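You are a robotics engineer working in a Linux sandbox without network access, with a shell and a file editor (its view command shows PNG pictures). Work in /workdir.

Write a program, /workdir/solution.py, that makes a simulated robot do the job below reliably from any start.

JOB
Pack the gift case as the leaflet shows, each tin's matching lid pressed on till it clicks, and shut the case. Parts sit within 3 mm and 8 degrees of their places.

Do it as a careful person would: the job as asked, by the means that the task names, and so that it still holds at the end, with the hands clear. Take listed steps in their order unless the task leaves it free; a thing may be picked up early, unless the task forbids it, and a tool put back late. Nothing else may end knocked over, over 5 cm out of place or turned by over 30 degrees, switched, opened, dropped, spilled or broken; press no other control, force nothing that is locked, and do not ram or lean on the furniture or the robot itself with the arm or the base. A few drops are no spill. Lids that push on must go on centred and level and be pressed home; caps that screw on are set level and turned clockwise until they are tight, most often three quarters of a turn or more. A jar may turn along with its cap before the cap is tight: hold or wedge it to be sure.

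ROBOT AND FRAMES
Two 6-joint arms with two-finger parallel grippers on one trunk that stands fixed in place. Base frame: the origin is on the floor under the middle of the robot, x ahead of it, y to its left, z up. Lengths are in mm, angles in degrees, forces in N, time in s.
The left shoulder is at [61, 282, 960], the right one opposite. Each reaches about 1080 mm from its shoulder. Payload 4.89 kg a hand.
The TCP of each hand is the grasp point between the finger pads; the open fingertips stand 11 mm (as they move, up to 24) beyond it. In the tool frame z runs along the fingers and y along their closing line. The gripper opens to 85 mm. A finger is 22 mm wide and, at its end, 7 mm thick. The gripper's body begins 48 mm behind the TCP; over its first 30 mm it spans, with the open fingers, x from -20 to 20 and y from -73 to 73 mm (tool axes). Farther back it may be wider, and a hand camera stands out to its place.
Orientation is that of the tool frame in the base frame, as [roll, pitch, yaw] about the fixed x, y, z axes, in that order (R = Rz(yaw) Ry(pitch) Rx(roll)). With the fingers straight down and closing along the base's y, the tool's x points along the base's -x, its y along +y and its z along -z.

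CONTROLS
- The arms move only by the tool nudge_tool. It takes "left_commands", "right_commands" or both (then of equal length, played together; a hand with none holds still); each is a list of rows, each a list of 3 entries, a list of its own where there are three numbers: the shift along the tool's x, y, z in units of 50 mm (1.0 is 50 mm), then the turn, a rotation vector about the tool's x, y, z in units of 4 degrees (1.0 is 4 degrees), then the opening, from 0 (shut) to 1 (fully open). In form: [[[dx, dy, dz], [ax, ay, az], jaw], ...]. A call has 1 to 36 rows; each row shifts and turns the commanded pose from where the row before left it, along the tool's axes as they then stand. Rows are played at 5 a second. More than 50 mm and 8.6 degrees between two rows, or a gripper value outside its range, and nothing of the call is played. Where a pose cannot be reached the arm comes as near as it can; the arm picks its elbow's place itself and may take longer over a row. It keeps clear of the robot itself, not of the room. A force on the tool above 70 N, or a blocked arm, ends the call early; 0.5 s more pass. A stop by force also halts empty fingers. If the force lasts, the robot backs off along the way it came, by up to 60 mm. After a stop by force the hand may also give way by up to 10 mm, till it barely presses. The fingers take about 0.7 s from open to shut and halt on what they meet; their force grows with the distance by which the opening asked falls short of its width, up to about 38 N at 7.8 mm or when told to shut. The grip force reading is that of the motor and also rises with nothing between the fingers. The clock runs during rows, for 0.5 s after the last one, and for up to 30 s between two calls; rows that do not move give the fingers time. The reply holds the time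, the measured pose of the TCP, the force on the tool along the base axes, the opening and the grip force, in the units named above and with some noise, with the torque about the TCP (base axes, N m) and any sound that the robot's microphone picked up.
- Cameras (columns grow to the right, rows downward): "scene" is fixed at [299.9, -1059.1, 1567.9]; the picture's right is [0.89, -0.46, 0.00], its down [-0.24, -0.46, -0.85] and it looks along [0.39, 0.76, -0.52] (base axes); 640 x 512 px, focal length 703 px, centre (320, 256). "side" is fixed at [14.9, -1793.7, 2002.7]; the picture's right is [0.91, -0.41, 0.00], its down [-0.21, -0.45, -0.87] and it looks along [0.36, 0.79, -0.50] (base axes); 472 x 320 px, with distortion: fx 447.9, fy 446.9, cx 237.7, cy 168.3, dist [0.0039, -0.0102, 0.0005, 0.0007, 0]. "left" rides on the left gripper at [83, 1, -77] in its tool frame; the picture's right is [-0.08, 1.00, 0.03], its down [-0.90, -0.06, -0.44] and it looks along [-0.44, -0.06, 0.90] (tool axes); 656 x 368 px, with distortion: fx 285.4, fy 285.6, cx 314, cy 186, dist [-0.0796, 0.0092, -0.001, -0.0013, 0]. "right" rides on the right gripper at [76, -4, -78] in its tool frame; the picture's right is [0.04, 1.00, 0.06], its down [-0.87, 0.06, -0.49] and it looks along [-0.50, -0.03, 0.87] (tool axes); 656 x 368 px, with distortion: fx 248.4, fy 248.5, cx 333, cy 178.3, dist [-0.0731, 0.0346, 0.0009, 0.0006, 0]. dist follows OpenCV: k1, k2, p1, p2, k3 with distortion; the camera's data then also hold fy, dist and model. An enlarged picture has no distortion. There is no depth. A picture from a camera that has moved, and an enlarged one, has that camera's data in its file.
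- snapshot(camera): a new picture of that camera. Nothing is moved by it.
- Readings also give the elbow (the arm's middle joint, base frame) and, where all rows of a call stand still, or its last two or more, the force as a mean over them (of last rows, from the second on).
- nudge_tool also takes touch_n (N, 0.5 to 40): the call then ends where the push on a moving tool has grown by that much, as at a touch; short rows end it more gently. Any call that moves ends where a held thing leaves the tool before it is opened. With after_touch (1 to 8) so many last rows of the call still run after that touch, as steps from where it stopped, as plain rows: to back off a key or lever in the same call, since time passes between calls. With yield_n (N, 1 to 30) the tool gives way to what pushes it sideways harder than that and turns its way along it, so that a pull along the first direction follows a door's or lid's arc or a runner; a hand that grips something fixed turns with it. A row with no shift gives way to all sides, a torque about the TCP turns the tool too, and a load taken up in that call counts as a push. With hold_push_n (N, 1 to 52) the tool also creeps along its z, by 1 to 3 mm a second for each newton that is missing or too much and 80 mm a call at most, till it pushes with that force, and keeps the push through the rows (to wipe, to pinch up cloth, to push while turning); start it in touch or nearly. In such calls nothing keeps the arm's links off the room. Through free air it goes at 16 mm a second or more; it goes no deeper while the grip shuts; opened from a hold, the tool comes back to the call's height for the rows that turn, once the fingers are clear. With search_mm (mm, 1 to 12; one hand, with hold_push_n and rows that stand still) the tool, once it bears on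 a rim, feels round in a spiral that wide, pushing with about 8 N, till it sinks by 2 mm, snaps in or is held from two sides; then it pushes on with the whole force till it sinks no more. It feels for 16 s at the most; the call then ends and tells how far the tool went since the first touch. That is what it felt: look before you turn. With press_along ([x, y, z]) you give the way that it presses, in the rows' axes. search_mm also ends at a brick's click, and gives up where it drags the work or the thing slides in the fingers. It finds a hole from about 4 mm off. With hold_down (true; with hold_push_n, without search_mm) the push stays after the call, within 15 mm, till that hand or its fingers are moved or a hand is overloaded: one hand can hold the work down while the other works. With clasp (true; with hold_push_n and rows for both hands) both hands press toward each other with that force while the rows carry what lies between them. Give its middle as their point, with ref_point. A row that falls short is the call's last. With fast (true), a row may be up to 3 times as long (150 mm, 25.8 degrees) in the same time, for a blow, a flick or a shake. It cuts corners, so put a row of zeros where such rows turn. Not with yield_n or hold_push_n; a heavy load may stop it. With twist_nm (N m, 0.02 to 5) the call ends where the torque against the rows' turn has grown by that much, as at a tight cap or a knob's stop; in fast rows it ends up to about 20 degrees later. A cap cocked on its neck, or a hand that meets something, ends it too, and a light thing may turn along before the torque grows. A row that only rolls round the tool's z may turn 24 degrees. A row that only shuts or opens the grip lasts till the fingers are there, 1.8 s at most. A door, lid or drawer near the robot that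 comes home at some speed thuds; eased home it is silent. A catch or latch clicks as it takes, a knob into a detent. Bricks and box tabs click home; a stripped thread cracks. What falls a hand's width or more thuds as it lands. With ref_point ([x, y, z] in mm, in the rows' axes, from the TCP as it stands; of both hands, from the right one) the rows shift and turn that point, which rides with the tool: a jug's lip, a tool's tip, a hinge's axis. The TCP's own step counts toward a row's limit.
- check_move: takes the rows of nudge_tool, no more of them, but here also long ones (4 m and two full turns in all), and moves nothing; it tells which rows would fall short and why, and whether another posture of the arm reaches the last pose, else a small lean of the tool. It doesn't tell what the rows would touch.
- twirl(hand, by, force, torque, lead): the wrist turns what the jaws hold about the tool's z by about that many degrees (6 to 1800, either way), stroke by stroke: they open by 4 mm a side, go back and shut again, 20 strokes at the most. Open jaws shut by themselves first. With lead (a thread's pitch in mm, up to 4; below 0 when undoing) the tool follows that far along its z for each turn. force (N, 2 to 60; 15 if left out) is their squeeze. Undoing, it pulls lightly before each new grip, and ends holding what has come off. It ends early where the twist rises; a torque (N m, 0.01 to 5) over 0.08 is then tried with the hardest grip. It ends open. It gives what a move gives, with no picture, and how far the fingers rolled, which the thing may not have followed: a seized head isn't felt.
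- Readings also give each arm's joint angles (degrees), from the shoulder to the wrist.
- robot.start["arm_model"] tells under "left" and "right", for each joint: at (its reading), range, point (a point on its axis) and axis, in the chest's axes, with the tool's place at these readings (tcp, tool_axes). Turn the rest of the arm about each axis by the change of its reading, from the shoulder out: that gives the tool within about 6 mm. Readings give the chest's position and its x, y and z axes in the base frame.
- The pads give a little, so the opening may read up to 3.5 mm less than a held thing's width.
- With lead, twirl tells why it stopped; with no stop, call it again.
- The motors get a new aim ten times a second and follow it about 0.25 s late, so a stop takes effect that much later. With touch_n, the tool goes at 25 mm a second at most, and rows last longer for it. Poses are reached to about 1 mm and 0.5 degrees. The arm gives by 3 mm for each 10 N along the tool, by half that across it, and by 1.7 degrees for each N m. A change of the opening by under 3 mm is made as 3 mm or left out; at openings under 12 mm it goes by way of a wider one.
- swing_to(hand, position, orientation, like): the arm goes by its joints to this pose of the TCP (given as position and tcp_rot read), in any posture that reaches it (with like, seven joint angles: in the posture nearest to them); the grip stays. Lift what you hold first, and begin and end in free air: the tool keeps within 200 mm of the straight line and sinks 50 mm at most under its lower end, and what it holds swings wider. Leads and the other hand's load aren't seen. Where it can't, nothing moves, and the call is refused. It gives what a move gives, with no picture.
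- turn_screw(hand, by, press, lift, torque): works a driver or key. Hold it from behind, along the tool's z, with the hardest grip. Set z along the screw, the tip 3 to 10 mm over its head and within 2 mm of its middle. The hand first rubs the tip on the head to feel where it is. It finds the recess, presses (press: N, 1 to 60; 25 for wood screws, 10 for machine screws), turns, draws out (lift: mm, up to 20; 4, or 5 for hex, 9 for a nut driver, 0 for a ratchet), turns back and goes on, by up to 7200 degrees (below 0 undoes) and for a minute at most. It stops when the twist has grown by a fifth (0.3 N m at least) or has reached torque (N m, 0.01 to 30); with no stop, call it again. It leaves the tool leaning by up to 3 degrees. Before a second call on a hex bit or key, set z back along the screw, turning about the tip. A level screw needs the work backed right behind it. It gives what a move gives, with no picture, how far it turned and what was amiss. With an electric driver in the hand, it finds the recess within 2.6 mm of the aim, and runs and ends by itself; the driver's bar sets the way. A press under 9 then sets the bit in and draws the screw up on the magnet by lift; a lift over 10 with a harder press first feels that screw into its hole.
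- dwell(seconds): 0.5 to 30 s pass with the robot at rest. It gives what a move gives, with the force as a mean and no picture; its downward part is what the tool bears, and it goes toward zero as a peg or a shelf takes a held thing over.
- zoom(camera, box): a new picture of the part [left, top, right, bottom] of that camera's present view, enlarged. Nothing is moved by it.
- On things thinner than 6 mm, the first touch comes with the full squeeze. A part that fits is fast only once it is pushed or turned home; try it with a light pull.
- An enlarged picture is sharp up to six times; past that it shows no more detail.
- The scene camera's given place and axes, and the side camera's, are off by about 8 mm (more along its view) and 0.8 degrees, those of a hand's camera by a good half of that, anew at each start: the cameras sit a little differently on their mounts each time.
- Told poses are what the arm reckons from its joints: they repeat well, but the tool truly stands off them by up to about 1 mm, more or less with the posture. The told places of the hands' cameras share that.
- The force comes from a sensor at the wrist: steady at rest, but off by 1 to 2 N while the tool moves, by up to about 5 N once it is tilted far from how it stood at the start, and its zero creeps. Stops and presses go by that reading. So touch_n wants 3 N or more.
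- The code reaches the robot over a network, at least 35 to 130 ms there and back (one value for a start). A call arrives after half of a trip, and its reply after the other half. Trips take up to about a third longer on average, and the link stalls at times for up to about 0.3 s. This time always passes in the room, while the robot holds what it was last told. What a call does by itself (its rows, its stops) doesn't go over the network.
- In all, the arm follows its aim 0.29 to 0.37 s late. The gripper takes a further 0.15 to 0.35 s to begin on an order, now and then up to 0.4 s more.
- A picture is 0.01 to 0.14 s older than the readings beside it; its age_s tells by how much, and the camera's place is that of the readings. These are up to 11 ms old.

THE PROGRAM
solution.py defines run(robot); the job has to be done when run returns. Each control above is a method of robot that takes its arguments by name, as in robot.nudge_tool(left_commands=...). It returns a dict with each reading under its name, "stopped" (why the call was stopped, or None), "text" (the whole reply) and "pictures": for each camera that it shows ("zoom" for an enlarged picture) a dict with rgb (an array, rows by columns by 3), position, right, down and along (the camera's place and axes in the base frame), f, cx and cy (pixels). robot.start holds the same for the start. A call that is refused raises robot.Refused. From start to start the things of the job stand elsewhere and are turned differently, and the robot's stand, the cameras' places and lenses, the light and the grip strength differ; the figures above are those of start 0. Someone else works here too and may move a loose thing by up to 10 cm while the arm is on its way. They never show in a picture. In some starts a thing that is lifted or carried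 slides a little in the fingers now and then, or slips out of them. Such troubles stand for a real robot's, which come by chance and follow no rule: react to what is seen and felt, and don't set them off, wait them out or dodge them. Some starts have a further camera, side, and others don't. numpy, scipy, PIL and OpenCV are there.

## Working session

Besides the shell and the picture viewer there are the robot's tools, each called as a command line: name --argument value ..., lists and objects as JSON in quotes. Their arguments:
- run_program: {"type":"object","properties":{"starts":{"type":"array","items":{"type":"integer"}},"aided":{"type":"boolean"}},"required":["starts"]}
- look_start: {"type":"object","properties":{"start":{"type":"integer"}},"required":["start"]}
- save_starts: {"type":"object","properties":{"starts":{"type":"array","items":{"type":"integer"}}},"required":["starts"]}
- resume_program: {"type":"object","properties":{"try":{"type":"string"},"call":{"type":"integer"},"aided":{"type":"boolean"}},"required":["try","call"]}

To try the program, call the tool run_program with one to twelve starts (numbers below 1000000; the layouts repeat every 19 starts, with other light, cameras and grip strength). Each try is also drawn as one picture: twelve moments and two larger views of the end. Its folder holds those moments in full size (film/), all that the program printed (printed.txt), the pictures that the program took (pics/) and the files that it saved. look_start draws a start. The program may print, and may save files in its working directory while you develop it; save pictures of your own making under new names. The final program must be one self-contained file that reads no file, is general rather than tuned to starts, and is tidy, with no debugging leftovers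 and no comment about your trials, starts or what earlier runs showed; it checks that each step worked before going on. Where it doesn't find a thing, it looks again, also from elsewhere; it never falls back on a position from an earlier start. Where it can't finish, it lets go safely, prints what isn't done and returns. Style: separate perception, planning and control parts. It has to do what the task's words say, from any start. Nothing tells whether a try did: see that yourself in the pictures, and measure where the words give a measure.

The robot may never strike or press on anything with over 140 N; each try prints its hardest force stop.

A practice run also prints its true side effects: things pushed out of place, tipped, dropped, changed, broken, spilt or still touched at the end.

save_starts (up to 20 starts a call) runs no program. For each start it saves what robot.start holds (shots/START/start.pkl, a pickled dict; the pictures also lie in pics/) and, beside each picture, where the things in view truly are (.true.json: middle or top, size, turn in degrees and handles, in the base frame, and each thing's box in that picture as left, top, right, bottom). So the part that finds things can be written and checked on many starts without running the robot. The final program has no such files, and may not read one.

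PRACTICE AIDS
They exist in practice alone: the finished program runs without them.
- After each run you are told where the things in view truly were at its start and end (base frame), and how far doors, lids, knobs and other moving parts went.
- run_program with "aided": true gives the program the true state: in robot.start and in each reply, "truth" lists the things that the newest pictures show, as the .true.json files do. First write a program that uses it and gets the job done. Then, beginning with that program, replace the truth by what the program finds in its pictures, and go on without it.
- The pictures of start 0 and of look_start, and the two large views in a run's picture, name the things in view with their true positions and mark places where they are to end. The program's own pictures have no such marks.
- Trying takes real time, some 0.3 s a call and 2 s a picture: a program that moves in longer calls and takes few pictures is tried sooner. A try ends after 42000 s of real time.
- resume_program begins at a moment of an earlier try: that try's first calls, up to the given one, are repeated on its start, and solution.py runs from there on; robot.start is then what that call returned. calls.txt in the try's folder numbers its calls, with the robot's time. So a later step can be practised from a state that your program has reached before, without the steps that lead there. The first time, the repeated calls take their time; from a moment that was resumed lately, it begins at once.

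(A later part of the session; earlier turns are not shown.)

```bash
cd /workdir && cat src/e_job.py && cat exp/wrap.py
```

```text
# =============================================================================
# The job
# =============================================================================

SIDES = {"left": 1.0, "right": -1.0}
HIGH = 1080.0
PARKING = (450.0, 480.0, 0.0)
# Places to look from, as x, y on the arm's own side, and tilt.
OVERVIEW = [(540.0, 450.0, 0.0), (790.0, 450.0, 0.0), (790.0, 150.0, 0.0), (540.0, 150.0, 0.0)]
OUTLOOK = [(720.0, 620.0, 25.0), (720.0, 350.0, 25.0), (720.0, 40.0, 25.0)]
FAR_LOOK, CLOSE_LOOK = 320.0, 215.0
PUSHES = (22.0, 36.0, 52.0)
# The angles to which the cover is tipped: nearly at its stop, and balanced over its hinge.
COVER_WIDE, COVER_UPRIGHT = 107.0, 78.0
MOST_STEPS = 16


@contextmanager
def noting(subject):
    """Tell of trouble and go on."""
    try:
        yield
    except Trouble as trouble:
        print(f"{subject}: {trouble}.")


def high_pose(side, x, y, tilt):
    return frame([x, y * SIDES[side], HIGH], tool_rotation(0.0, tilt))


class Job:
    """Both arms at the bench."""

    def __init__(self, robot):
        self.arms = {side: Arm(robot, side) for side in SIDES}
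        self.models = {side: arm.model for side, arm in self.arms.items()}
        self.bench = None
        self.is_shut = False

    # Moving and looking

    def travel(self, arm, pose):
        if apart(arm.pose, pose) < 3.0 and np.abs(arm.pose - pose)[:3, :3].max() < 0.03:
            return
        way = [pose]
        if self.bench:
            solids = [slab(self.bench.skyline + 6.0 - ROUTE_MARGIN), *self.bench.uprights()]
            way = route(arm.model, arm.pose, pose, arm.balls(), solids)
        if not way:
            raise Trouble("the arm has no free way")
        arm.move(*way)

    def park(self, arm):
        self.travel(arm, high_pose(arm.side, *PARKING))

    def go(self, arm, pose):
        """Take one arm to a pose, with the other out of its way."""
        for other in self.arms.values():
            if other is not arm:
                self.park(other)
        self.travel(arm, pose)

    def pictures_from(self, arm, places):
        pictures = []
        arm.set_opening(FULL_OPENING)
        for place in places:
            self.go(arm, high_pose(arm.side, *place))
            pictures.append(arm.picture())
        return pictures

    def views_from(self, places):
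        return [arm.camera.view(picture, arm.opening)
                for arm in self.arms.values() for picture in self.pictures_from(arm, places)]

    def views_of(self, point, distance):
        """Two views of a point, by the arm that has a load or else by the nearer one."""
        for arm in sorted(self.arms.values(), key=lambda arm: (not arm.load, np.linalg.norm(point - arm.model.base))):
            if not arm.load:
                arm.set_opening(FULL_OPENING)
            views = []
            for swing in (-45.0, 45.0):
                pose = plan_look(arm.model, self.bench, point, distance, swing, arm.balls())
                if pose is not None:
                    self.go(arm, pose)
                    views.append(arm.look())
            if views:
                return views
        return []

    # Finding things

    def survey(self):
        """Find the case, read the leaflet and find the parts, which are listed in the leaflet's order of steps."""
        for arm in self.arms.values():
            arm.move(frame([*arm.pose[:2, 3], HIGH], FINGERS_DOWN))
        case, views = self.measure_case()
        match, reading = read_leaflet(views, case.table)
        if match < 0.6:
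            views += self.views_from(OUTLOOK)
            match, reading = read_leaflet(views, case.table)
        if match < 0.3:
            raise Trouble("the leaflet could not be read")
        pockets, sheet = reading
        parts = [Part(kind, colour, case.scale, pockets[colour]) for kind in ("tin", "lid") for colour in COLOURS]
        parts += [Part("scoop", "wooden", case.scale, SLOT), Part("timer", "wooden", case.scale, TIMER_POCKET),
                  Part("infuser", "steel", case.scale, pockets["steel"])]
        bench = self.bench = Bench(case, sheet, parts)
        for part in sorted(parts, key=lambda part: (part.colour == "white", part.colour not in INKS)):
            match, pose = search_bench(part, np.eye(3), case.table, views, bench.screens(part), WORK_SPACE)
            if match > FOUND:
                part.pose = pose if pose[2, 2] > 0.0 else pose @ OVERTURN
        for part in parts:
            if part.pose is None:
                self.find(part, views)
        corners = carry(case.pose, rectangle(CASE_SIZE * case.scale, 0.0)[:, 0])
        places = np.vstack([corners, *(part.pose[:3, 3] for part in parts if part.pose is not None)])
        bench.extent = cv2.convexHull(places[:, :2].astype(np.float32))

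    def measure_case(self):
        """Find the case, and with it how the cameras sit and see. Returns the case and the views."""
        pictures = {arm: [] for arm in self.arms.values()}
        for places in (OVERVIEW, OUTLOOK):
            views = {}
            for arm in pictures:
                pictures[arm] += self.pictures_from(arm, places)
                arm.camera.find_pads(pictures[arm], arm.opening)
                views[arm] = [arm.camera.view(picture, arm.opening) for picture in pictures[arm]]
            all_views = sum(views.values(), [])
            case = find_case(all_views)
            if calibrate(case, [arm.camera for arm in views], all_views) > 0.6:
                case.cover_angle = cover_angle(case, all_views)
                for arm in views:
                    arm.camera.find_foam(case, views[arm])
                return case, all_views
        raise Trouble("the case was not found")

    def find(self, part, views=None):
        """Look for a part where it last was, then all over; every find is checked from close by."""
        last, part.pose = part.pose, None
        looks = [lambda: self.views_of(last[:3, 3], FAR_LOOK)] * (last is not None)
        looks += [lambda: views or self.views_from(OVERVIEW), lambda: self.views_from(OUTLOOK),
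                  lambda: self.views_of(self.bench.case.at(0.0, 0.75 * CASE_SIZE[1], 0.0)[:3, 3], FAR_LOOK)]
        for look in looks:
            wide, ruled_out = look(), []
            while wide and len(ruled_out) < 2:
                match, pose = locate(part, self.bench, wide, ruled_out)
                if match < 0.5 * FOUND:
                    break
                ruled_out.append(Solid(pose, part.size, part.is_round))
                close = self.views_of(pose[:3, 3], CLOSE_LOOK) or wide
                match, pose = locate(part, self.bench, close, region=pose[:2, 3:] + [-30.0, 30.0])
                if match > FOUND:
                    part.pose = pose
                    return

    def check_part(self, arm, part):
        """See that a part is where it is thought to be, and note just where."""
        match, pose = fit_part(part, part.pose, [arm.look()], self.bench.screens(part), RESTING)
        if match < PRESENT:
            raise Trouble("it is not where it should be")
        part.pose = pose

    def check_case(self, view, solids):
        """Note just where the case is; it is looked for if the view does not show it in its place."""
        match, pose = refit_case(self.bench, [view], solids, 5.0, 0.0)
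        if match < 0.5:
            views = self.views_of(self.bench.case.pose[:3, 3], FAR_LOOK)
            match, pose = refit_case(self.bench, views or [view], [], 130.0, 40.0)
        if match < 0.4:
            raise Trouble("the case is not to be seen")
        self.bench.move_case(pose)

    # Handling things

    def take(self, part, plan):
        arm, pick = self.arms[plan.side], plan.pick
        grasp = np.linalg.inv(part.pose) @ pick.tool
        arm.set_opening(pick.opening)
        self.go(arm, pick.hover)
        self.check_part(arm, part)
        tool = part.pose @ grasp
        arm.settle(shifted(tool, pick.way), 1.5)
        arm.feel(tool)
        self.check_part(arm, part)
        if apart(arm.pose, part.pose @ grasp) > 3.5:
            raise Trouble("the fingers did not come down round it")
        held = np.linalg.inv(plan.hold)
        held[::2, 3] = (np.linalg.inv(arm.pose) @ part.pose)[::2, 3]
        arm.grip(part, np.linalg.inv(held))
        arm.back_out(pick.way)

    def set_down(self, arm, target, in_case):
        """Carry the load over its target, line it up by sight, lower it until it rests and let go."""
        bench, part = self.bench, arm.load
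        depth = {"lid": 10.0, "scoop": SLOT_DEPTH}.get(part.kind, POCKET_DEPTH) * part.scale * in_case
        for _ in range(6):
            place = access(arm.model, bench, part, alike(part, target), arm.hold)
            if not place:
                break
            self.go(arm, place.hover)
            within, view = np.linalg.inv(bench.case.pose) @ place.tool @ np.linalg.inv(arm.hold), arm.look()
            match, hold = measure_hold(part, arm.pose, arm.hold, view)
            if match < PRESENT:
                raise Trouble("it hangs askew in the fingers")
            arm.hold = hold
            if in_case:
                self.check_case(view, [Solid(arm.pose @ np.linalg.inv(hold), part.size + 3.0, part.is_round)])
            tool = bench.case.pose @ within @ hold
            if apart(shifted(tool, place.way), arm.pose) > 5.0 or angle_between(tool[:3, 2], arm.pose[:3, 2]) > 4.0:
                continue
            if arm.insert(tool, depth):
                arm.release()
            arm.back_out(UP * (place.hover[2, 3] - arm.pose[2, 3]))
            if not arm.load:
                part.pose = shifted(bench.case.pose @ within, UP * LID_PLAY * (in_case and part.kind == "lid"))
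                return self.check_part(arm, part)
        raise Trouble("it does not go into its place")

    def withdraw(self):
        """After a mishap: set down what is held and take the hands up into free air."""
        for arm in self.arms.values():
            with noting("Backing out"):
                arm.back_out()
            for spot in free_spots(self.bench, arm.load) if arm.load else []:
                place = arm.load and plan_rest(arm.model, self.bench, arm.load, arm.hold, spot)
                if place:
                    with noting("Setting down"):
                        self.set_down(arm, place.tool @ np.linalg.inv(arm.hold), False)
            with noting("Letting go"):
                if arm.load:
                    arm.feel(shifted(arm.pose, UP * (self.bench.case.table - arm.pose[2, 3])))
                    arm.release()
                arm.back_out()

    def press_home(self, lid):
        presses = {arm: plan_press(arm.model, self.bench, lid, arm.pose) for arm in self.arms.values()}
        press = cheapest(presses.values())
        if not press:
            raise Trouble("it is out of reach")
        arm = next(arm for arm in presses if presses[arm] is press)
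        arm.set_opening(0.0)
        self.go(arm, press.hover)
        if not arm.feel(shifted(press.tool, -6.0 * UP), 3.0):
            raise Trouble("the fingers did not meet it")
        for force in PUSHES:
            if not self.heard("snap"):
                arm.push_down(force)
        arm.back_out()

    def heard(self, sound):
        return any(sound in arm.sounds for arm in self.arms.values())

    def swing_cover(self, swing, opening):
        if not swing:
            raise Trouble("the cover is out of reach")
        arm = self.arms[swing.side]
        arm.set_opening(opening)
        self.go(arm, swing.tools[0])
        if arm.feel(swing.tools[1]):
            raise Trouble("the fingers met something on their way to the cover")
        arm.way_out = None
        arm.play(list(swing.tools[2:]))
        return arm

    def tip_cover(self, angle):
        arm = self.swing_cover(plan_tipping(self.models, self.bench, angle), FULL_OPENING)
        self.bench.case.cover_angle = angle
        arm.back_out(-50.0 * arm.pose[:3, 2])
        self.bench.case.cover_angle = cover_angle(self.bench.case, [arm.look()])

    # The steps of the job

    def advance(self, part):
        """Move a part once: to its seat if one hold does that, else to a better spot on the bench."""
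        if self.bench.case.cover_angle < COVER_WIDE - 8.0:
            self.tip_cover(COVER_WIDE)
        packing = plan_packing(self.models, self.bench, part)
        plan = packing or plan_relay(self.models, self.bench, part)
        if not plan and self.bench.case.cover().distance(part.pose[:3, 3]) < 150.0:
            self.tip_cover(COVER_UPRIGHT)
            plan = plan_relay(self.models, self.bench, part)
        if not plan:
            raise Trouble("no hand can get at it")
        self.take(part, plan)
        self.set_down(self.arms[plan.side], plan.target, bool(packing))

    def pack(self, part):
        """Bring a part to its seat, and press it home if it is a lid. After a mishap it is looked for anew."""
        for arm in self.arms.values():
            arm.sounds = ""
        in_doubt = part.pose is None
        for _ in range(MOST_STEPS):
            with noting(f"The {part}"):
                if in_doubt:
                    self.withdraw()
                    self.find(part)
                if part.pose is None:
                    return
                in_doubt = True
                if self.bench.case.seats(part):
                    if part.kind == "lid":
                        self.press_home(part)
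                    part.packed = part.kind != "lid" or self.heard("snap")
                if part.packed:
                    return
                self.advance(part)
                in_doubt = False
        self.withdraw()

    def shut(self):
        """Lead the cover down and press it until its catch takes."""
        case = self.bench.case
        swing = plan_shutting(self.models, self.bench)
        if not swing:
            self.tip_cover(COVER_UPRIGHT)
            swing = plan_shutting(self.models, self.bench)
        arm = self.swing_cover(swing, 0.0)
        arm.feel(shifted(arm.pose, -40.0 * UP), 3.0)
        for force in PUSHES:
            if not self.heard("click"):
                arm.push_down(force)
        tip = carry(arm.pose, [0.0, 0.0, fingertip(0.0)])
        self.is_shut = self.heard("click") and tip[2] < case.top + COVER_DEPTH * case.scale + 10.0
        case.cover_angle = 0.0
        arm.back_out(80.0 * UP)

    def do(self):
        self.survey()
        for part in self.bench.parts:
            if part.kind != "lid" or any(tin.packed and tin.pocket == part.pocket for tin in self.bench.parts):
                self.pack(part)
        if all(part.packed for part in self.bench.parts):
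            self.shut()

    def undone(self):
        parts = [f"the {part} is not packed" for part in self.bench.parts if not part.packed] if self.bench else ["nothing is packed"]
        return parts + ["the case is not shut"] * (not self.is_shut)


def run(robot):
    job = Job(robot)
    with noting("The job"):
        job.do()
    job.withdraw()
    for arm in job.arms.values():
        with noting("Parking"):
            job.park(arm)
    print("Not done: " + "; ".join(job.undone()) + "." if job.undone() else "The case is packed and shut.")


# ---- dev logging (not part of the solution)
import pickle as _pk, time as _time, functools as _ft
np.set_printoptions(precision=1, suppress=True, linewidth=200)
_LOG = []; _EV = []; _S = dict(npic=0, ncall=0, job=None, truth=None)
def _log(*a): _LOG.append('%d/%d ' % (_S['ncall'], _S['npic']) + ' '.join('%.2f' % x if isinstance(x, float) else str(x) for x in a))
def _d(a, b):
    s = np.linalg.inv(a) @ b
    return np.r_[s[:3, 3], Rotation.from_matrix(s[:3, :3]).as_rotvec(degrees=True)]
def _after(owner, name, fn):
    old = owner[name] if isinstance(owner, dict) else getattr(owner, name)
    def new(*a, **k):
        r = old(*a, **k); fn(r, *a, **k); return r
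    owner.__setitem__(name, new) if isinstance(owner, dict) else setattr(owner, name, new)
def _before(owner, name, fn):
    old = getattr(owner, name)
    def new(*a, **k):
        fn(*a, **k); return old(*a, **k)
    setattr(owner, name, new)
class _Robot:
    def __init__(self, r): self.r = r; self.start = r.start; self.Refused = r.Refused
    def snapshot(self, camera):
        r = self.r.snapshot(camera=camera); _S['npic'] += 1; _S['ncall'] += 1
        job = _S['job']; arm = job.arms[camera]
        _EV.append(_pk.dumps(dict(call=_S['ncall'], side=camera, tool=arm.pose, opening=arm.opening, truth=r.get('truth'), load=arm.load and str(arm.load), hold=arm.hold,
            mount=arm.camera.mount, foam=arm.camera.foam, told=arm.camera.told, bench=job.bench and dict(case=vars(job.bench.case), sheet=vars(job.bench.sheet), parts=[vars(p) for p in job.bench.parts], extent=job.bench.extent))))
        return r
    def nudge_tool(self, **k):
        r = self.r.nudge_tool(**k); _S['ncall'] += 1
        side = 'left' if 'left_commands' in k else 'right'; rows = k.pop(side + '_commands')
        _log('   ', side[0], len(rows), *['%s=%s' % (a[:5], b) for a, b in k.items() if a != 'press_along'], np.array(r[side + '_position']), 'F', np.array(r[side + '_wrist_force']), 'w', r[side + '_opening'], (r['stopped'] or '')[:45], r.get('heard', ''))
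        return r
_G = globals()
_after(Job, '__init__', lambda r, job, robot: _S.update(job=job))
_after(_G, 'calibrate', lambda r, case, *a: _log('calibrate', float(r), case.pose[:3, 3], case.scale))
_after(_G, 'cover_angle', lambda r, *a: _log('cover', float(r)))
_after(_G, 'read_leaflet', lambda r, *a: _log('leaflet', float(r[0])))
for _n in ('search_bench', 'search_anyhow'): _after(_G, _n, lambda r, part, *a, n=_n: _log(n, part, float(r[0]), r[1] is not None and r[1][:3, 3], r[1] is not None and r[1][:3, 2]))
_after(_G, 'measure_hold', lambda r, part, tool, hold, view: _log('hold', part, float(r[0]), np.linalg.inv(r[1])[:3, 3] - np.linalg.inv(hold)[:3, 3], _d(r[1], hold)[3:]))
_after(_G, 'refit_case', lambda r, bench, *a: _log('case', float(r[0]), r[1][:3, 3] - bench.case.pose[:3, 3], '%.2f' % _d(bench.case.pose, r[1])[5]))
import sys as _sys
_after(_G, 'fit_part', lambda r, part, pose, *a, **k: _sys._getframe(2).f_code.co_name in dir(Job) and _log('seen', _sys._getframe(2).f_code.co_name, part, float(r[0]), r[1][:3, 3] - pose[:3, 3], _d(pose, r[1])[3:]))
_before(Job, 'take', lambda job, part, plan: _log('TAKE', part, plan.side, part.pose[:3, 3], np.array(tool_angles(plan.pick.tool)), 'way', plan.pick.way, 'to', plan.target[:3, 3], 'cost', round(plan.cost)))
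_before(Trouble, '__init__', lambda e, *a: _log('TROUBLE', *a))
_run = run
def run(robot):
    t = _time.time()
    try: _run(_Robot(robot))
    finally:
        open('log.txt', 'w').write('\n'.join(_LOG) + '\n'); _pk.dump(_EV, open('ev.pkl', 'wb'))
        print('calls', _S['ncall'], 'pics', _S['npic'], 'real %.0f cpu %.0f' % (_time.time() - t, _time.process_time()))
```

```bash
cd /workdir && cat src/b_view.py src/b_view2.py
```

```text
# =============================================================================
# Perception
# =============================================================================

# Colours are judged against the insert's foam, by the logarithms of red and blue over green.
FOAM_TINT = np.float32([0.1, 0.0, -0.02])
# Hue, its spread, and the saturation from which it counts.
HUES = {"red": (-10, 18, 0.12), "wooden": (-62, 10, 0.13), "yellow": (-85, 10, 0.22), "green": (-112, 10, 0.18),
        "sand": (-140, 22, 0.1), "ochre": (-65, 20, 0.18), "blue": (150, 15, 0.12)}


def camera_frame(picture):
    axes = np.array([picture["right"], picture["down"], picture["along"]], float).T
    return frame(picture["position"], Rotation.from_matrix(axes).as_matrix())


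def sample(image, pixels, interpolation=cv2.INTER_LINEAR):
    count = pixels.size // 2
    grid = np.zeros((count // 256 + 1, 256, 2), np.float32)
    grid.reshape(-1)[:pixels.size] = pixels.ravel()
    values = cv2.remap(image, grid, None, interpolation).reshape((-1,) + image.shape[2:])
    return values[:count].reshape(pixels.shape[:-1] + image.shape[2:])


def ramp(values, zero, one):
    return np.clip((values - zero) / (one - zero), 0.0, 1.0)


class View:
    """A picture with its camera and its edges.

    mount is the camera's offset from its told place, shared by all its pictures;
    fingers are clouds of points whose hulls block the sight.
    """

    def __init__(self, picture, mount=np.zeros(6), foam=np.ones(3), fingers=()):
        self.rgb = np.asarray(picture["rgb"], np.float32)
        self.told, self.mount, self.foam = camera_frame(picture), mount, foam
        self.focal = np.float32([picture["f"], picture.get("fy", picture["f"])])
        self.centre = np.float32([picture["cx"], picture["cy"]]) - 0.5
        self.distortion = np.float32(picture.get("dist", np.zeros(5)))
        blocked = np.pad(np.zeros(np.array(self.rgb.shape[:2]) - 2, np.uint8), 1, constant_values=1)
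        for cloud in fingers:
            cv2.fillConvexPoly(blocked, cv2.convexHull(self.project(cloud).astype(np.int32)), 1)
        self.open = 1.0 - cv2.dilate(blocked, np.ones((5, 5))).astype(np.float32)

        # Edges are kept as vectors at twice the gradient's angle, so that their sign does not matter.
        tones = cv2.GaussianBlur(self.rgb - 0.5 * self.rgb.mean(2, keepdims=True), (0, 0), 0.7) / 12.0
        gradient = cv2.Scharr(tones, -1, 1, 0) + 1j * cv2.Scharr(tones, -1, 0, 1)
        doubled = np.sum(gradient ** 2, axis=2)
        strength = np.sqrt(np.abs(doubled)) + 1e-6
        grain = 2.0 * np.percentile(strength[strength > 0.01], 40) + 1.0
        self.edges = np.dstack([doubled.real, doubled.imag]) * (self.open / strength / grain)[..., None]
        self.clear_edges = self.edges / np.hypot(1.5, cv2.dilate(strength, np.ones((5, 5))) / grain)[..., None]
        self.blurred, self.likenesses = {}, {}

    @property
    def pose(self):
        return stepped(self.told, self.mount)

    @property
    def eye(self):
        return self.pose[:3, 3]

    def pixels(self, points):
        """Where points given in the camera's frame lie in the picture."""
        depth = np.maximum(points[..., 2], 1.0)
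        x, y = points[..., 0] / depth, points[..., 1] / depth
        k1, k2, p1, p2, k3 = self.distortion
        r2 = np.minimum(x * x + y * y, 3.0)
        gain = 1.0 + r2 * (k1 + r2 * (k2 + r2 * k3)) + 2.0 * (p1 * y + p2 * x)
        return np.stack([x * gain + p2 * r2, y * gain + p1 * r2], -1) * self.focal + self.centre

    def project(self, points):
        return self.pixels(carry(np.linalg.inv(self.pose), points))

    def rays(self, pixels):
        flat = cv2.undistortPoints(((pixels - self.centre) / self.focal)[:, None], np.eye(3), self.distortion)[:, 0]
        return unit(np.column_stack([flat, np.ones(len(flat))])) @ self.pose[:3, :3].T

    def pixels_per_mm(self, point):
        return self.focal[0] / max((point - self.eye) @ self.pose[:3, 2], 50.0)

    def soft_edges(self, blur):
        """Edges spread over some pixels, and as a third channel where the sight is free."""
        blur = max(1, round(blur))
        if blur not in self.blurred:
            spread = cv2.GaussianBlur(self.clear_edges, (0, 0), blur) * np.hypot(1.0, blur / 1.5)
            self.blurred[blur] = np.dstack([spread, self.open]).astype(np.float32)
        return self.blurred[blur]

    def likeness(self, colour):
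        """For each pixel, from 0 to 1, how much it looks like the colour."""
        if not self.likenesses:
            tones = np.log((cv2.blur(self.rgb, (2, 2)) + 1.0) / np.float32(self.foam)) + FOAM_TINT
            chroma = tones[..., ::2] - tones[..., 1:2]
            hue, saturation, light = heading_of(chroma), np.linalg.norm(chroma, axis=2), tones.max(2)
            for name, (middle, spread, least) in HUES.items():
                self.likenesses[name] = (np.exp(-0.5 * (wrap(hue - middle) / spread) ** 2)
                                         * ramp(saturation, least, 2 * least) * ramp(light, -0.8, -0.4))
            grey = ramp(saturation, 0.3, 0.17)
            self.likenesses.update(white=ramp(saturation, 0.25, 0.12) * ramp(light, 0.0, 0.35),
                                   foil=grey * ramp(light, -0.3, 0.1), steel=grey * ramp(light, 0.55, 0.15))
        return self.likenesses[colour]

    def sees(self, points, solids=()):
        seen = sample(self.open, self.project(points)) > 0.99
        for solid in solids:
            seen &= ~solid.hides(points, self.eye)
        return seen

    def shown(self, outline, pose, solids):
        return outline[self.sees(carry(pose, outline.mean(1)), solids)]


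# An outline is an array of short pieces of edge, each given by its two ends.

def chain(corners, spacing=4.0):
    corners = np.asarray(corners, float)
    lines = [np.linspace(a, b, int(np.linalg.norm(b - a) / spacing) + 2) for a, b in zip(corners, corners[1:])]
    return np.concatenate([np.stack([line[:-1], line[1:]], 1) for line in lines])


def rectangle(size, z, middle=(0.0, 0.0), spacing=8.0):
    corners = np.array([(1, 1), (1, -1), (-1, -1), (-1, 1), (1, 1)]) * np.asarray(size[:2]) / 2 + middle
    return chain(np.column_stack([corners, np.full(5, z)]), spacing)


def ring(radius, z, middle=(0.0, 0.0), count=32):
    angles = (np.arange(count)[:, None] + [-0.05, 0.05]) * 2 * np.pi / count
    return np.stack([radius * np.cos(angles), radius * np.sin(angles), 0.0 * angles], -1) + [*middle, z]


def drum(radius, low, high, eye):
    """The edges of a cylinder that show from the eye."""
    facing = ring(1.0, 0.0).mean(1) @ eye > radius
    pieces = [ring(radius, high)[facing | (eye[2] > high)], ring(radius, low)[facing | (eye[2] < low)]]
    away = np.hypot(eye[0], eye[1])
    if away > radius:
        for angle in np.arctan2(eye[1], eye[0]) + np.arccos(radius / away) * np.array([-1, 1]):
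            x, y = radius * np.cos(angle), radius * np.sin(angle)
            pieces.append(chain([(x, y, low), (x, y, high)], 4.0 * np.linalg.norm(eye) / away))
    return np.concatenate(pieces)


def crossing(ends):
    """Middles, normals and doubled normals of pieces of edge in a picture."""
    along = unit(ends[:, 1] - ends[:, 0])
    x, y = -along[:, 1], along[:, 0]
    return ends.mean(1), np.column_stack([x, y]), np.column_stack([x * x - y * y, 2 * x * y])


def nearest_edges(view, outline, tolerance):
    """For an outline in the camera's frame: the edge found beside each piece, its normal and its weight."""
    middle, normal, doubled = crossing(view.pixels(outline))
    tolerance = np.maximum(tolerance * view.focal[0] / np.maximum(outline[:, 0, 2], 50.0), 1.0)
    offsets = np.arange(-1.0, 1.001, 1 / 24) * 2.5 * tolerance[:, None]
    across = sample(view.edges, middle[:, None] + offsets[..., None] * normal[:, None], cv2.INTER_CUBIC)
    profile = np.maximum(np.einsum("nkc,nc->nk", across, doubled), 0.0)
    before, here, after = profile[:, :-2], profile[:, 1:-1], profile[:, 2:]
    peaks = here * ((here > before) & (here >= after))
    rows = np.arange(len(outline))
    best = rows, np.argmax(peaks / (peaks + 2.0) * np.exp(-0.5 * (offsets[:, 1:-1] / tolerance[:, None]) ** 2), 1)
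    between = 0.5 * (after - before)[best] / np.maximum((2 * here - before - after)[best], 1e-6)
    offset = offsets[:, 1:-1][best] + np.clip(between, -0.5, 0.5) * (offsets[:, 1] - offsets[:, 0])
    weight = peaks[best] ** 2 / (peaks[best] ** 2 + 1.0) / (1.0 + (1.5 * offset / tolerance) ** 2)
    return middle + offset[:, None] * normal, normal / tolerance[:, None], weight


def fit(views, outlines, placements, spread, tolerance, guess=0.0):
    """Find the parameters that lay the outlines on the views' edges.

    placements(parameters) gives the frame of each outline in its view's camera;
    spread tells how far from zero each parameter is expected to be.
    """
    def middles(scaled):
        return np.concatenate([view.pixels(carry(place, outline.mean(1)))
                               for view, outline, place in zip(views, outlines, placements(scaled * spread))])

    scaled = guess / np.maximum(spread, 1e-9)
    for width in [*np.geomspace(tolerance, 0.4, 7), 0.4, 0.4]:
        found = [nearest_edges(view, carry(place, outline), width)
                 for view, outline, place in zip(views, outlines, placements(scaled * spread))]
        target, normal, weight = (np.concatenate(column) for column in zip(*found))
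        now = middles(scaled)
        slopes = np.array([np.sum((middles(scaled + nudge) - now) * normal, 1) / 1e-3
                           for nudge in np.eye(len(scaled)) * 1e-3])
        misses = np.sum((target - now) * normal, 1)
        scaled += np.linalg.solve(slopes * weight @ slopes.T + np.eye(len(scaled)), slopes * weight @ misses - scaled)
    return scaled * spread


def scan(outline_from, poses, shifts, views, blur):
    """How well an outline matches the views at each of the poses after each of the shifts."""
    total, seen = np.zeros((2, len(poses), len(shifts)))
    for view in views:
        to_camera = np.linalg.inv(view.pose)
        edges = view.soft_edges(blur * view.pixels_per_mm(poses[0, :3, 3]))
        moves = (shifts @ to_camera[:3, :3].T).astype(np.float32)[:, None]
        for index, place in enumerate(to_camera @ poses):
            outline = carry(place, outline_from(np.linalg.inv(place)[:3, 3]))
            values = sample(edges, view.pixels(moves + outline.mean(1).astype(np.float32)))
            doubled = crossing(view.pixels(outline))[2]
            total[index] += (values[..., 0] @ doubled[:, 0] + values[..., 1] @ doubled[:, 1]) / len(outline)
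            seen[index] += values[..., 2].mean(1)
    return total / (seen + 0.3)


def pad_outline(opening):
    """The edges of both finger pads that a hand's camera sees, in the tool frame."""
    face = [(11, 1.45, 3.3), (11, 6.65, 3.3), (11, 6.65, 37.4), (11, 1.45, 37.4), (11, 1.45, 3.3)]
    rubber = [(8, 0.1, 0), (-11, 0.1, 0), (-11, 0.1, 37)]
    pad = np.concatenate([chain(face, 2.0), chain(rubber, 2.0)]) * [1, 1, -1] + [0, opening / 2, fingertip(opening)]
    return np.concatenate([pad, pad * [1, -1, 1]])


def finger_clouds(opening):
    inner, tip = opening / 2, fingertip(opening)
    pad = [(x, inner + y, tip - z) for x in (-11, 11) for y, z in ((0, 1), (7, 1), (13, 6), (15, 38), (0, 38))]
    link = [(x, y, tip - z) for x in (-20, 20) for y, z in
            ((inner, 39), (inner + 28, 33), (0.6 * inner + 55, 67), (0.3 * inner, 70), (0.8 * inner, 45))]
    return np.array([np.array(cloud) * [1, side, 1] for cloud in (pad, link) for side in (1, -1)])


def case_outline(case, eye, filled=()):
    """The rim and the empty pockets, in the case's frame. Of a wall that faces the eye, the foot shows best."""
    rim = rectangle(CASE_SIZE - 0.5, 0.0)
    outward = np.trunc(rim.mean(1) / (CASE_SIZE / 2 - 0.5))
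    sight = carry(np.linalg.inv(case.pose), eye) / case.scale - rim.mean(1)
    rim[np.sum(sight * outward, 1) > 0.0, :, 2] = -CASE_SIZE[2]
    pieces = {pocket: ring(POCKET_RADIUS, 0.0, pocket, 20) for pocket in POCKETS}
    pieces[TIMER_POCKET] = ring(TIMER_POCKET_RADIUS, 0.0, TIMER_POCKET, 16)
    pieces[SLOT] = rectangle(SLOT_SIZE, 0.0, SLOT)
    empty = [outline for pocket, outline in pieces.items() if pocket not in filled]
    return np.concatenate([rim[rim[:, :, 1].min(1) < rim[:, :, 1].max() - 1.0], *empty]) * case.scale


def lattice(reach, step):
    """Shifts on a grid that reaches so far along x, y and z."""
    axes = [np.arange(-(size // step), size // step + 1) * step for size in reach]
    return np.stack(np.meshgrid(*axes, indexing="ij"), -1).reshape(-1, 3)


def best_of(outline_from, poses, shifts, views, blur):
    scores = scan(outline_from, poses, shifts, views, blur)
    pose, shift = np.unravel_index(np.argmax(scores), scores.shape)
    return scores.max(), shifted(poses[pose], shifts[shift])


def support(views, outlines, pose):
    """The share of the outlines that lies on edges."""
    weights = [nearest_edges(view, carry(np.linalg.inv(view.pose) @ pose, outline), 0.8)[2]
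               for view, outline in zip(views, outlines)]
    return np.concatenate(weights).sum() / (sum(map(len, weights)) + 5.0)


class HandCamera:
    """A camera on a hand. How it sits on its mount is measured from the fingers and the case."""

    def __init__(self, picture, tool):
        self.told = np.linalg.inv(tool) @ camera_frame(picture)
        self.mount, self.foam = np.zeros(6), np.ones(3)
        self.pads = self.pad_view = None

    def view(self, picture, opening):
        tool = camera_frame(picture) @ np.linalg.inv(self.told)
        return View(picture, self.mount, self.foam, carry(tool, finger_clouds(opening)))

    def find_pads(self, pictures, opening):
        """Find the fingers in the mean of some pictures, where all else is washed out."""
        self.mount[:] = 0.0
        self.pads = pad_outline(opening)
        self.pad_view = View({**pictures[0], "rgb": np.mean([picture["rgb"] for picture in pictures], 0)}, self.mount)
        self.pad_view.told = self.told
        shifts = lattice((21.0, 21.0, 18.0), 1.5) * [1, 1, 2] @ self.told[:3, :3].T
        _, tool = best_of(lambda eye: self.pads, np.eye(4)[None], shifts, [self.pad_view], 0.7)
        self.mount[:3] = -tool[:3, 3] @ self.told[:3, :3]

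    def find_foam(self, case, views):
        """Measure the colour that the insert has to this camera."""
        spots = carry(case.pose, np.array([(x, y, 0) for x in (-99, -33, 33, 99) for y in (-38, 25, 87)]) * case.scale)
        colours = [sample(view.rgb, view.project(spots))[view.sees(spots, case.walls())] for view in views]
        self.foam[:] = np.median(np.concatenate(colours), axis=0)


def find_case(views):
    """A rough place for the empty case: its outline is tried on the darkest patches of the bench."""
    grid = np.stack(np.meshgrid(*(np.arange(low, high, 10.0) for low, high in WORK_SPACE[:2]),
                                np.mean(WORK_SPACE[2]), indexing="ij"), -1)[:, :, 0]
    seen = np.array([view.sees(grid) for view in views])
    colours = np.array([sample(view.rgb, view.project(grid)) for view in views])
    paleness = colours[..., 1] + 2.0 * np.abs(colours[..., 1] - colours[..., 0])
    paleness = cv2.blur(((paleness * seen).sum(0) + 100.0) / (seen.sum(0) + 0.3), (17, 17))
    nominal = case_outline(Case(np.eye(4), 1.0), UP)
    turns = turned("z", np.arange(0.0, 360.0, 5.0)[:, None])
    found = []
    for _ in range(3):
        spot = grid[np.unravel_index(np.argmin(paleness), paleness.shape)]
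        paleness[np.linalg.norm(grid - spot, axis=-1) < 120.0] = np.inf
        view = max(views, key=lambda view: view.sees(nominal.mean(1) + spot).mean() + unit(view.eye - spot)[2])

        def on_ray(point, height):
            return view.eye + (point - view.eye) * (height - view.eye[2]) / (point[2] - view.eye[2])

        _, pose = max((best_of(lambda eye: nominal[::2], frame(on_ray(spot, height), turns), lattice((50, 50, 0), 5.0),
                               [view], 3.0) for height in np.arange(*WORK_SPACE[2], 20.0)), key=lambda hit: hit[0])
        to_camera = np.linalg.inv(view.pose) @ pose
        pose = stepped(pose, fit([view], [nominal], lambda step: [stepped(to_camera, step)],
                                 np.array([5.0, 5.0, 15.0, 0.0, 0.0, 3.0]), 4.0))
        for scale in np.arange(0.85, 1.15, 0.01):
            case = Case(frame(view.eye + (pose[:3, 3] - view.eye) * scale, pose[:3, :3]), scale)
            found.append((scan(lambda eye: nominal * scale, case.pose[None], np.zeros((1, 3)), views, 3.0).max(), case))
    return max(found, key=lambda hit: hit[0])[1]


def calibrate(case, cameras, views):
    """Fit the case's place and scale together with both mounts. Returns the outline's support."""
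    whole = {view: case_outline(case, view.eye) for view in views}
    shown = {view: view.shown(whole[view], case.pose, case.walls()) for view in views}
    views, outlines = zip(*[(view, shown[view]) for view in views if len(shown[view]) > len(whole[view]) / 4])

    def placements(step):
        for camera, first, change in zip(cameras, mounts, step[7:19].reshape(2, 6)):
            camera.mount[:] = first + change
        pose = stepped(case.pose, step) @ np.diag([1.0 + step[6]] * 3 + [1.0])
        places = [np.linalg.inv(view.pose) @ shifted(pose, slack) for view, slack in zip(views, step[19:].reshape(-1, 3))]
        return places + [np.linalg.inv(camera.pad_view.pose) for camera in cameras]

    mounts = [camera.mount.copy() for camera in cameras]
    spread = np.array([5, 5, 10, 0, 0, 2, 0.03] + [2, 2, 3, 0.5, 0.5, 0.5] * 2 + [0.2] * 3 * len(views))
    slacks = [best_of(lambda eye: part, case.pose[None], lattice((16, 16, 0), 1.0), [view], 1.5)[1] - case.pose
              for view, part in zip(views, outlines)]
    guess = np.concatenate([np.zeros(19), *(slack[:3, 3] for slack in slacks)])
    step = fit([*views, *(camera.pad_view for camera in cameras)], [*outlines, *(camera.pads for camera in cameras)],
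               placements, spread, 2.0, guess)
    placements(step)
    case.pose, case.scale = stepped(case.pose, step), case.scale * (1.0 + step[6])
    return support(views, [part * (1.0 + step[6]) for part in outlines], case.pose)
```

```bash
cd /workdir && cat src/b_view3.py src/b_view4.py src/b_view5.py
```

```text
# The match from which a part counts as still there, as found in a search, and as found beyond doubt.
PRESENT, FOUND, CERTAIN = 0.3, 0.36, 0.55
# How far a part's pose may be off along and about the base's axes.
RESTING = (3.0, 3.0, 0.2, 0.0, 0.0, 5.0)
ANYHOW = (2.0, 2.0, 2.0, 8.0, 8.0, 8.0)
# Round parts are drums (radius, low, high) with rings (radius, z) on their ends.
DRUMS = {"tin": [(23.0, -21.5, 21.2)], "lid": [(25.5, -6.0, 4.5)], "infuser": [(23.0, -22.0, 21.8)],
         "timer": [(12.0, 20.0, 24.6), (12.0, -24.6, -20.0)]}
RINGS = {"tin": [(19.7, 23.0)], "lid": [(20.6, 6.0), (23.5, -6.0)], "infuser": [(22.0, 22.0)], "timer": []}
FINE_SIGHT = 280.0
SCOOP_HALF = [(8.0, -9.0), (16.0, -4.0), (16.0, 9.0), (13.0, 9.0), (13.0, -2.5), (7.0, -6.0)]
SCOOP_PROFILE = np.array(SCOOP_HALF + [(-y, z) for y, z in SCOOP_HALF[::-1]] + SCOOP_HALF[:1])
SCOOP_EDGES = np.concatenate([chain([(-60, y, z), (60, y, z)], 12.0) for y, z in SCOOP_PROFILE[1:]]
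                             + [chain([(x, y, z) for y, z in SCOOP_PROFILE]) for x in (-60, 60)])


def scoop_outline(eye):
    """Those edges of the scoop that none of its faces hides."""
    middle = SCOOP_EDGES.mean(1)[:, None]
    ray = eye - middle
    corner = (SCOOP_PROFILE[:-1] - middle[..., 1:]) @ [1, -1j]
    face, sight = np.diff(SCOOP_PROFILE, axis=0) @ [1, 1j], ray[..., 1:] @ [1, 1j]
    on_ray, on_face = np.array([(corner * face).imag, (corner * sight).imag]) / ((sight.conj() * face).imag + 1e-9)
    hit = (on_ray > 1e-4) & (on_face > 0) & (on_face < 1) & (np.abs(middle[..., 0] + on_ray * ray[..., 0]) < 60)
    return SCOOP_EDGES[~hit.any(1)]


def part_outline(part, eye):
    """The edges of a part that show from the eye, both in the part's frame."""
    eye = eye / part.scale
    if not part.is_round:
        return scoop_outline(eye) * part.scale
    pieces = [drum(*shape, eye) for shape in DRUMS[part.kind]]
    if part.kind != "lid" or np.linalg.norm(eye) < FINE_SIGHT:
        pieces += [ring(radius, z) for radius, z in RINGS[part.kind] if unit(eye - UP * z)[2] * np.sign(z) > 0.3]
    return np.concatenate(pieces) * part.scale


def part_surface(part):
    """Patches of a part's surface as (points, normals, colour), in the part's frame."""
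    radius, top = PART_SIZE[part.kind][1] / 2, PART_SIZE[part.kind][2] / 2
    around = ring(1.0, 0.0, count=12).mean(1)

    def wall(heights, colour, inset=0.0):
        return [((around * (radius - inset) + UP * z) * part.scale, around, colour) for z in heights]

    def end(side, colour):
        return [((around * radius * 0.6 + UP * side * top) * part.scale, UP * side, colour)]

    if part.kind == "tin":
        return wall((0.0, 13.0, 17.0), part.colour) + end(1, "foil") + end(-1, part.colour)
    if part.kind == "lid":
        return wall((0.0,), part.colour) + end(1, part.colour) + end(-1, part.colour)
    if part.kind == "infuser":
        return wall((0.0,), "foil") + end(1, "steel") + end(-1, "foil")
    if part.kind == "timer":
        return wall((-12.0,), "sand", 9.0) + end(1, "wooden") + end(-1, "wooden")
    spine = np.linspace([-54.0, 0.0, -2.0], [54.0, 0.0, -2.0], 12) * part.scale
    return [(spine, normal, "wooden") for normal in np.roll(around[::3], 1, axis=1)]


def colour_match(part, pose, views, solids):
    """The share of the part's surface in sight that has the colour it should have."""
    agreeing, total = 0.0, 0.5
    for view, (points, normals, colour) in itertools.product(views, part_surface(part)):
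        points = carry(pose, points)
        facing = np.sum(unit(view.eye - points) * (normals @ pose[:3, :3].T), 1)
        weight = np.maximum(facing - 0.15, 0.0) * view.sees(points, solids)
        agreeing += weight @ sample(view.likeness(colour), view.project(points))
        total += weight.sum()
    return agreeing / total


def shown_outlines(part, pose, views, solids):
    return [view.shown(part_outline(part, carry(np.linalg.inv(pose), view.eye)), pose, solids) for view in views]


def fit_part(part, pose, views, solids, spread, axes=np.eye(3), tolerance=1.2):
    """Refine a part's pose, which may change by about spread along and about the axes. Returns match and pose."""
    shifts = lattice(2.0 * np.array(spread[:3]), 1.2) @ axes.T
    score, pose = best_of(lambda eye: part_outline(part, eye), pose[None], shifts, views, 0.7)
    pivot = frame(pose[:3, 3], axes)
    within = np.linalg.inv(pivot) @ pose
    to_cameras = np.linalg.inv([view.pose for view in views])
    step = fit(views, shown_outlines(part, pose, views, solids),
               lambda step: to_cameras @ stepped(pivot, step) @ within, np.array(spread), tolerance)
    pose = stepped(pivot, step) @ within
    edges = support(views, shown_outlines(part, pose, views, solids), pose)
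    return np.sqrt(edges * max(score, 0.0)) * min(1.0, colour_match(part, pose, views, solids) / 0.7), pose


def best(hits):
    return max(hits, key=lambda hit: hit[0], default=(0.0, None))


def promise(part, places, views):
    """For each place, how much of the part's colour and how many edges the views show around it."""
    total, seen = np.zeros((2, len(places)))
    for view in views:
        blur = 0.3 * part.size[1] * view.pixels_per_mm(np.append(view.eye[:2], places[0, 2]))
        edges = np.maximum(np.linalg.norm(view.clear_edges, axis=2) - 0.4, 0.0)
        colour, edges = (cv2.GaussianBlur(image, (0, 0), blur) for image in (view.likeness(part.colour), edges))
        pixels = view.project(places)
        total += sample(colour * edges / (edges + 0.03) * view.open, pixels)
        seen += sample(view.open, pixels)
    return total / (seen + 0.5)


def search(part, rotations, places, views, solids, spread):
    """The best match and pose for a part among the rotations at the places."""
    places = places[np.all([solid.distance(places) > 0.0 for solid in solids], axis=0)]
    if not len(places):
        return best([])
    scores = promise(part, places, views)
    likeliest = np.argsort(-scores)[:min(8000, 1200000 // len(rotations))]
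    places = places[likeliest[scores[likeliest] > 0.15 * scores.max()]]
    hits = []
    for tile in np.unique(places[:, :2] // 50.0, axis=0):
        group = places[np.all(places[:, :2] // 50.0 == tile, axis=1)]
        middle = group.mean(0)
        near = [view for view in views if view.sees(group).mean() > 0.3]
        near = sorted(near, key=lambda view: np.linalg.norm(view.eye - middle))[:4]
        if near:
            score, pose = best_of(lambda eye: part_outline(part, eye), frame(middle, rotations), group - middle, near, 2.0)
            hits.append((score * colour_match(part, pose, near, solids), pose, near))
    hits.sort(key=lambda hit: -hit[0])
    return best(fit_part(part, pose @ flip, near, solids, spread)
                for _, pose, near in hits[:5] for flip in (np.eye(4), OVERTURN))


def places_in(region, heights, step):
    axes = [np.arange(low, high, step) for low, high in region[:2]]
    return np.stack(np.meshgrid(*axes, heights, indexing="ij"), -1).reshape(-1, 3)


def search_bench(part, rest, table, views, solids, region):
    """Search for a part that rests so on the bench, or the other way up."""
    headings = np.arange(0.0, 1.0 if part.is_round and rest[2, 2] > 0.5 else 180.0, 6.0)
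    places = places_in(region, [table + part.half_height(rest)], 4.0)
    return search(part, turned("z", headings[:, None]) @ rest, places, views, solids, RESTING)


def search_anyhow(part, bench, views, solids, region):
    """Search for a part that lies in any way in the case or on other things."""
    if part.is_round:
        angles = [(0.0, lean, heading) for lean in range(0, 91, 15)
                  for heading in np.linspace(0.0, 360.0, 1 + round(23 * np.sin(np.radians(lean))), endpoint=False)]
    else:
        angles = list(itertools.product((0, -60, 60, 180), range(-24, 25, 8), range(0, 180, 6)))
    step = 4.0 if part.is_round else 6.0
    places = places_in(region, np.arange(bench.case.table + 8.0, bench.skyline + part.size[1] / 2 + step, step), step)
    props = [bench.case.body(), *bench.others(part)]
    places = places[np.any([solid.distance(places) < 0.5 * part.size.max() + 10.0 for solid in props], axis=0)]
    return search(part, turned("xyz", angles), places, views, solids, ANYHOW)


def locate(part, bench, views, ruled_out=(), region=WORK_SPACE):
    """The best match and pose for a part, however it lies; the likelier ways count for more."""
    solids = [*bench.screens(part), *ruled_out]
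    match, pose = search_bench(part, np.eye(3), bench.case.table, views, solids, region)
    if part.is_round:
        lying = search_bench(part, turned("y", 90.0), bench.case.table, views, solids, region)
        match, pose = best([(match, pose), lying])
    if match < CERTAIN:
        free_match, free_pose = search_anyhow(part, bench, views, solids, region)
        if free_match > 1.15 * match:
            return free_match, free_pose
    return match, pose


# The leaflet, measured in the millimetres of its picture of the case from above.
SHEET_SIZE = np.array([780.0, 590.0, 12.0])
SHEET_MIDDLE = np.array([-240.0, 168.0, 0.0])
SHEET_FOOT = -122.0
SHEET_LEAN = 55.0
INKS = {"blue": "blue", "yellow": "ochre", "red": "red", "green": "green"}


def blobs(view, colour):
    """The rays to the patches of a colour, and the patches' sizes in pixels."""
    _, _, stats, centres = cv2.connectedComponentsWithStats((view.likeness(colour) > 0.4).astype(np.uint8))
    areas = stats[:, cv2.CC_STAT_AREA]
    compact = (areas > 25) & (areas < 4000) & (areas > 0.5 * stats[:, 2] * stats[:, 3])
    return list(zip(view.rays(centres)[compact], np.sqrt(areas[compact])))


def leaflet_guesses(view, table, colours):
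    """Frames, scales and pockets with which patches of the colours would be lids in the leaflet's plan."""
    layouts = np.array(list(itertools.permutations(POCKETS, len(colours))))
    centred = layouts - layouts.mean(1, keepdims=True)
    rotations = turned("xz", [(SHEET_LEAN, yaw) for yaw in range(-150, -29, 3)])
    for patches in itertools.product(*(blobs(view, colour) for colour in colours)):
        rays, sizes = (np.array(column) for column in zip(*patches))
        if sizes.max() > 1.8 * sizes.min() or np.ptp(rays, axis=0).max() * view.focal[0] > 5.0 * sizes.max():
            continue
        local = rays @ rotations
        flat = local[..., :2] / np.maximum(-local[..., 2:], 0.05)
        spots = (flat - flat.mean(1, keepdims=True))[:, None]
        gain = np.maximum(np.sum(spots * centred, (2, 3)) / np.sum(centred ** 2, (1, 2)), 1e-9)
        misses = np.abs(spots / gain[..., None, None] - centred).max((2, 3))
        for layout in np.flatnonzero(misses.min(0) < 5.0):
            turn = np.argmin(misses[:, layout])
            middle = rotations[turn] @ np.append(flat[turn].mean(0) - gain[turn, layout] * layouts[layout].mean(0), -1.0)
            distance = (table - view.eye[2]) / (middle[2] + rotations[turn, 2, 1] * SHEET_FOOT * gain[turn, layout])
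            yield frame(view.eye + middle * distance, rotations[turn]), gain[turn, layout] * distance, layouts[layout]


def read_leaflet(views, table):
    """The match, and the pocket of each colour together with the sheet, from the plan on the leaflet."""
    scoop = [(x, y) for x in np.arange(-50, 51, 20) + SLOT[0] for y in (SLOT[1] - 7, SLOT[1] + 7)]
    readings = []
    for view in views:
        for pose, scale, layout in leaflet_guesses(view, table, INKS.values()):
            def mean_at(image, spots):
                return sample(image * view.open, view.project(carry(pose, np.pad(spots, ((0, 0), (0, 1))) * scale))).mean()

            def greyness(pocket):
                return mean_at(view.likeness("foil") * view.rgb[..., 1], ring(10.0, 0.0, pocket)[:, 0, :2])

            pockets = dict(zip(INKS, map(tuple, layout.tolist())))
            pockets["steel"], pockets["white"] = sorted(set(POCKETS) - set(pockets.values()), key=greyness)
            foam = mean_at(view.rgb[..., 1], [(-33.0, 25.0), (33.0, 25.0)]) + 1.0
            steel, white = greyness(pockets["steel"]) + 1.0, greyness(pockets["white"])
            match = (mean_at(view.likeness("ochre"), scoop + [TIMER_POCKET] * 4) * (0.35 < scale < 0.8)
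                     * ramp(steel / foam, 1.2, 1.5) * ramp(white / steel, 1.05, 1.2))
            readings.append((match, (pockets, Solid(pose @ frame(SHEET_MIDDLE * scale), SHEET_SIZE * scale))))
    return best(readings)


def cover_angle(case, views):
    """How far the cover stands open."""
    rims = np.concatenate([rectangle(CASE_SIZE, z, (0.0, -CASE_SIZE[1] / 2)) for z in (0.0, COVER_DEPTH)]) * case.scale
    angles = np.arange(20.0, 135.0, 0.5)
    hinges = np.array([case.hinge(angle) for angle in angles])
    return angles[np.argmax(scan(lambda eye: rims, hinges, np.zeros((1, 3)), views, 1.5))]


def packed_outline(case, packed, view, solids):
    """What a view shows of the case and the parts in it, in the case's frame."""
    seated = {part: Solid(case.seat(part), part.size, part.is_round) for part in packed}
    solids = [*solids, *case.walls()]
    pieces = [view.shown(case_outline(case, view.eye, [part.pocket for part in packed]), case.pose,
                         [*solids, *seated.values()])]
    for part, solid in seated.items():
        screens = [*solids, case.body(), *(seated[other] for other in packed if other is not part)]
        pieces.append(carry(np.linalg.inv(case.pose) @ solid.pose, shown_outlines(part, solid.pose, [view], screens)[0]))
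    return np.concatenate(pieces)


def refit_case(bench, views, solids=(), reach=0.0, turn=0.0):
    """The support and the pose of the partly packed case, which may have moved by reach and turn."""
    case, packed = replace(bench.case), [part for part in bench.parts if part.packed]
    local = Case(np.eye(4), case.scale)
    tops = [carry(local.seat(part), part_outline(part, 1000.0 * UP)) for part in packed]

    def outline_from(eye):
        return np.concatenate([case_outline(local, eye, [part.pocket for part in packed]), *tops])[::2]

    for step in (4.0, 1.0) if reach else ():
        turns = case.pose @ frame([0, 0, 0], turned("z", np.arange(-turn, turn + 0.1, step / 2)[:, None]))
        _, case.pose = best_of(outline_from, turns, lattice((reach, reach, 0.0), step), views, 0.6 * step)
        reach, turn = 5.0, 2.0
    outlines = [packed_outline(case, packed, view, solids) for view in views]
    to_cameras = np.linalg.inv([view.pose for view in views]) @ case.pose
    pose = stepped(case.pose, fit(views, outlines, lambda step: stepped(to_cameras, step),
                                  np.array([0.5, 0.5, 0.1, 0.0, 0.0, 0.1]), 1.0))
    return support(views, outlines, pose), pose


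def measure_hold(part, tool, hold, view):
    """The match and the hold of a part that may have slid and turned between the pads."""
    pitches = [stepped(tool, [0.0, 0.0, 0.0, 0.0, pitch, 0.0]) for pitch in (0.0, -10.0, 10.0)]
    match, pose = best(fit_part(part, pitched @ np.linalg.inv(hold), [view], [], (5.0, 0.3, 5.0, 0.2, 6.0, 0.2), tool[:3, :3])
                       for pitched in pitches)
    return match, np.linalg.inv(pose) @ tool
```

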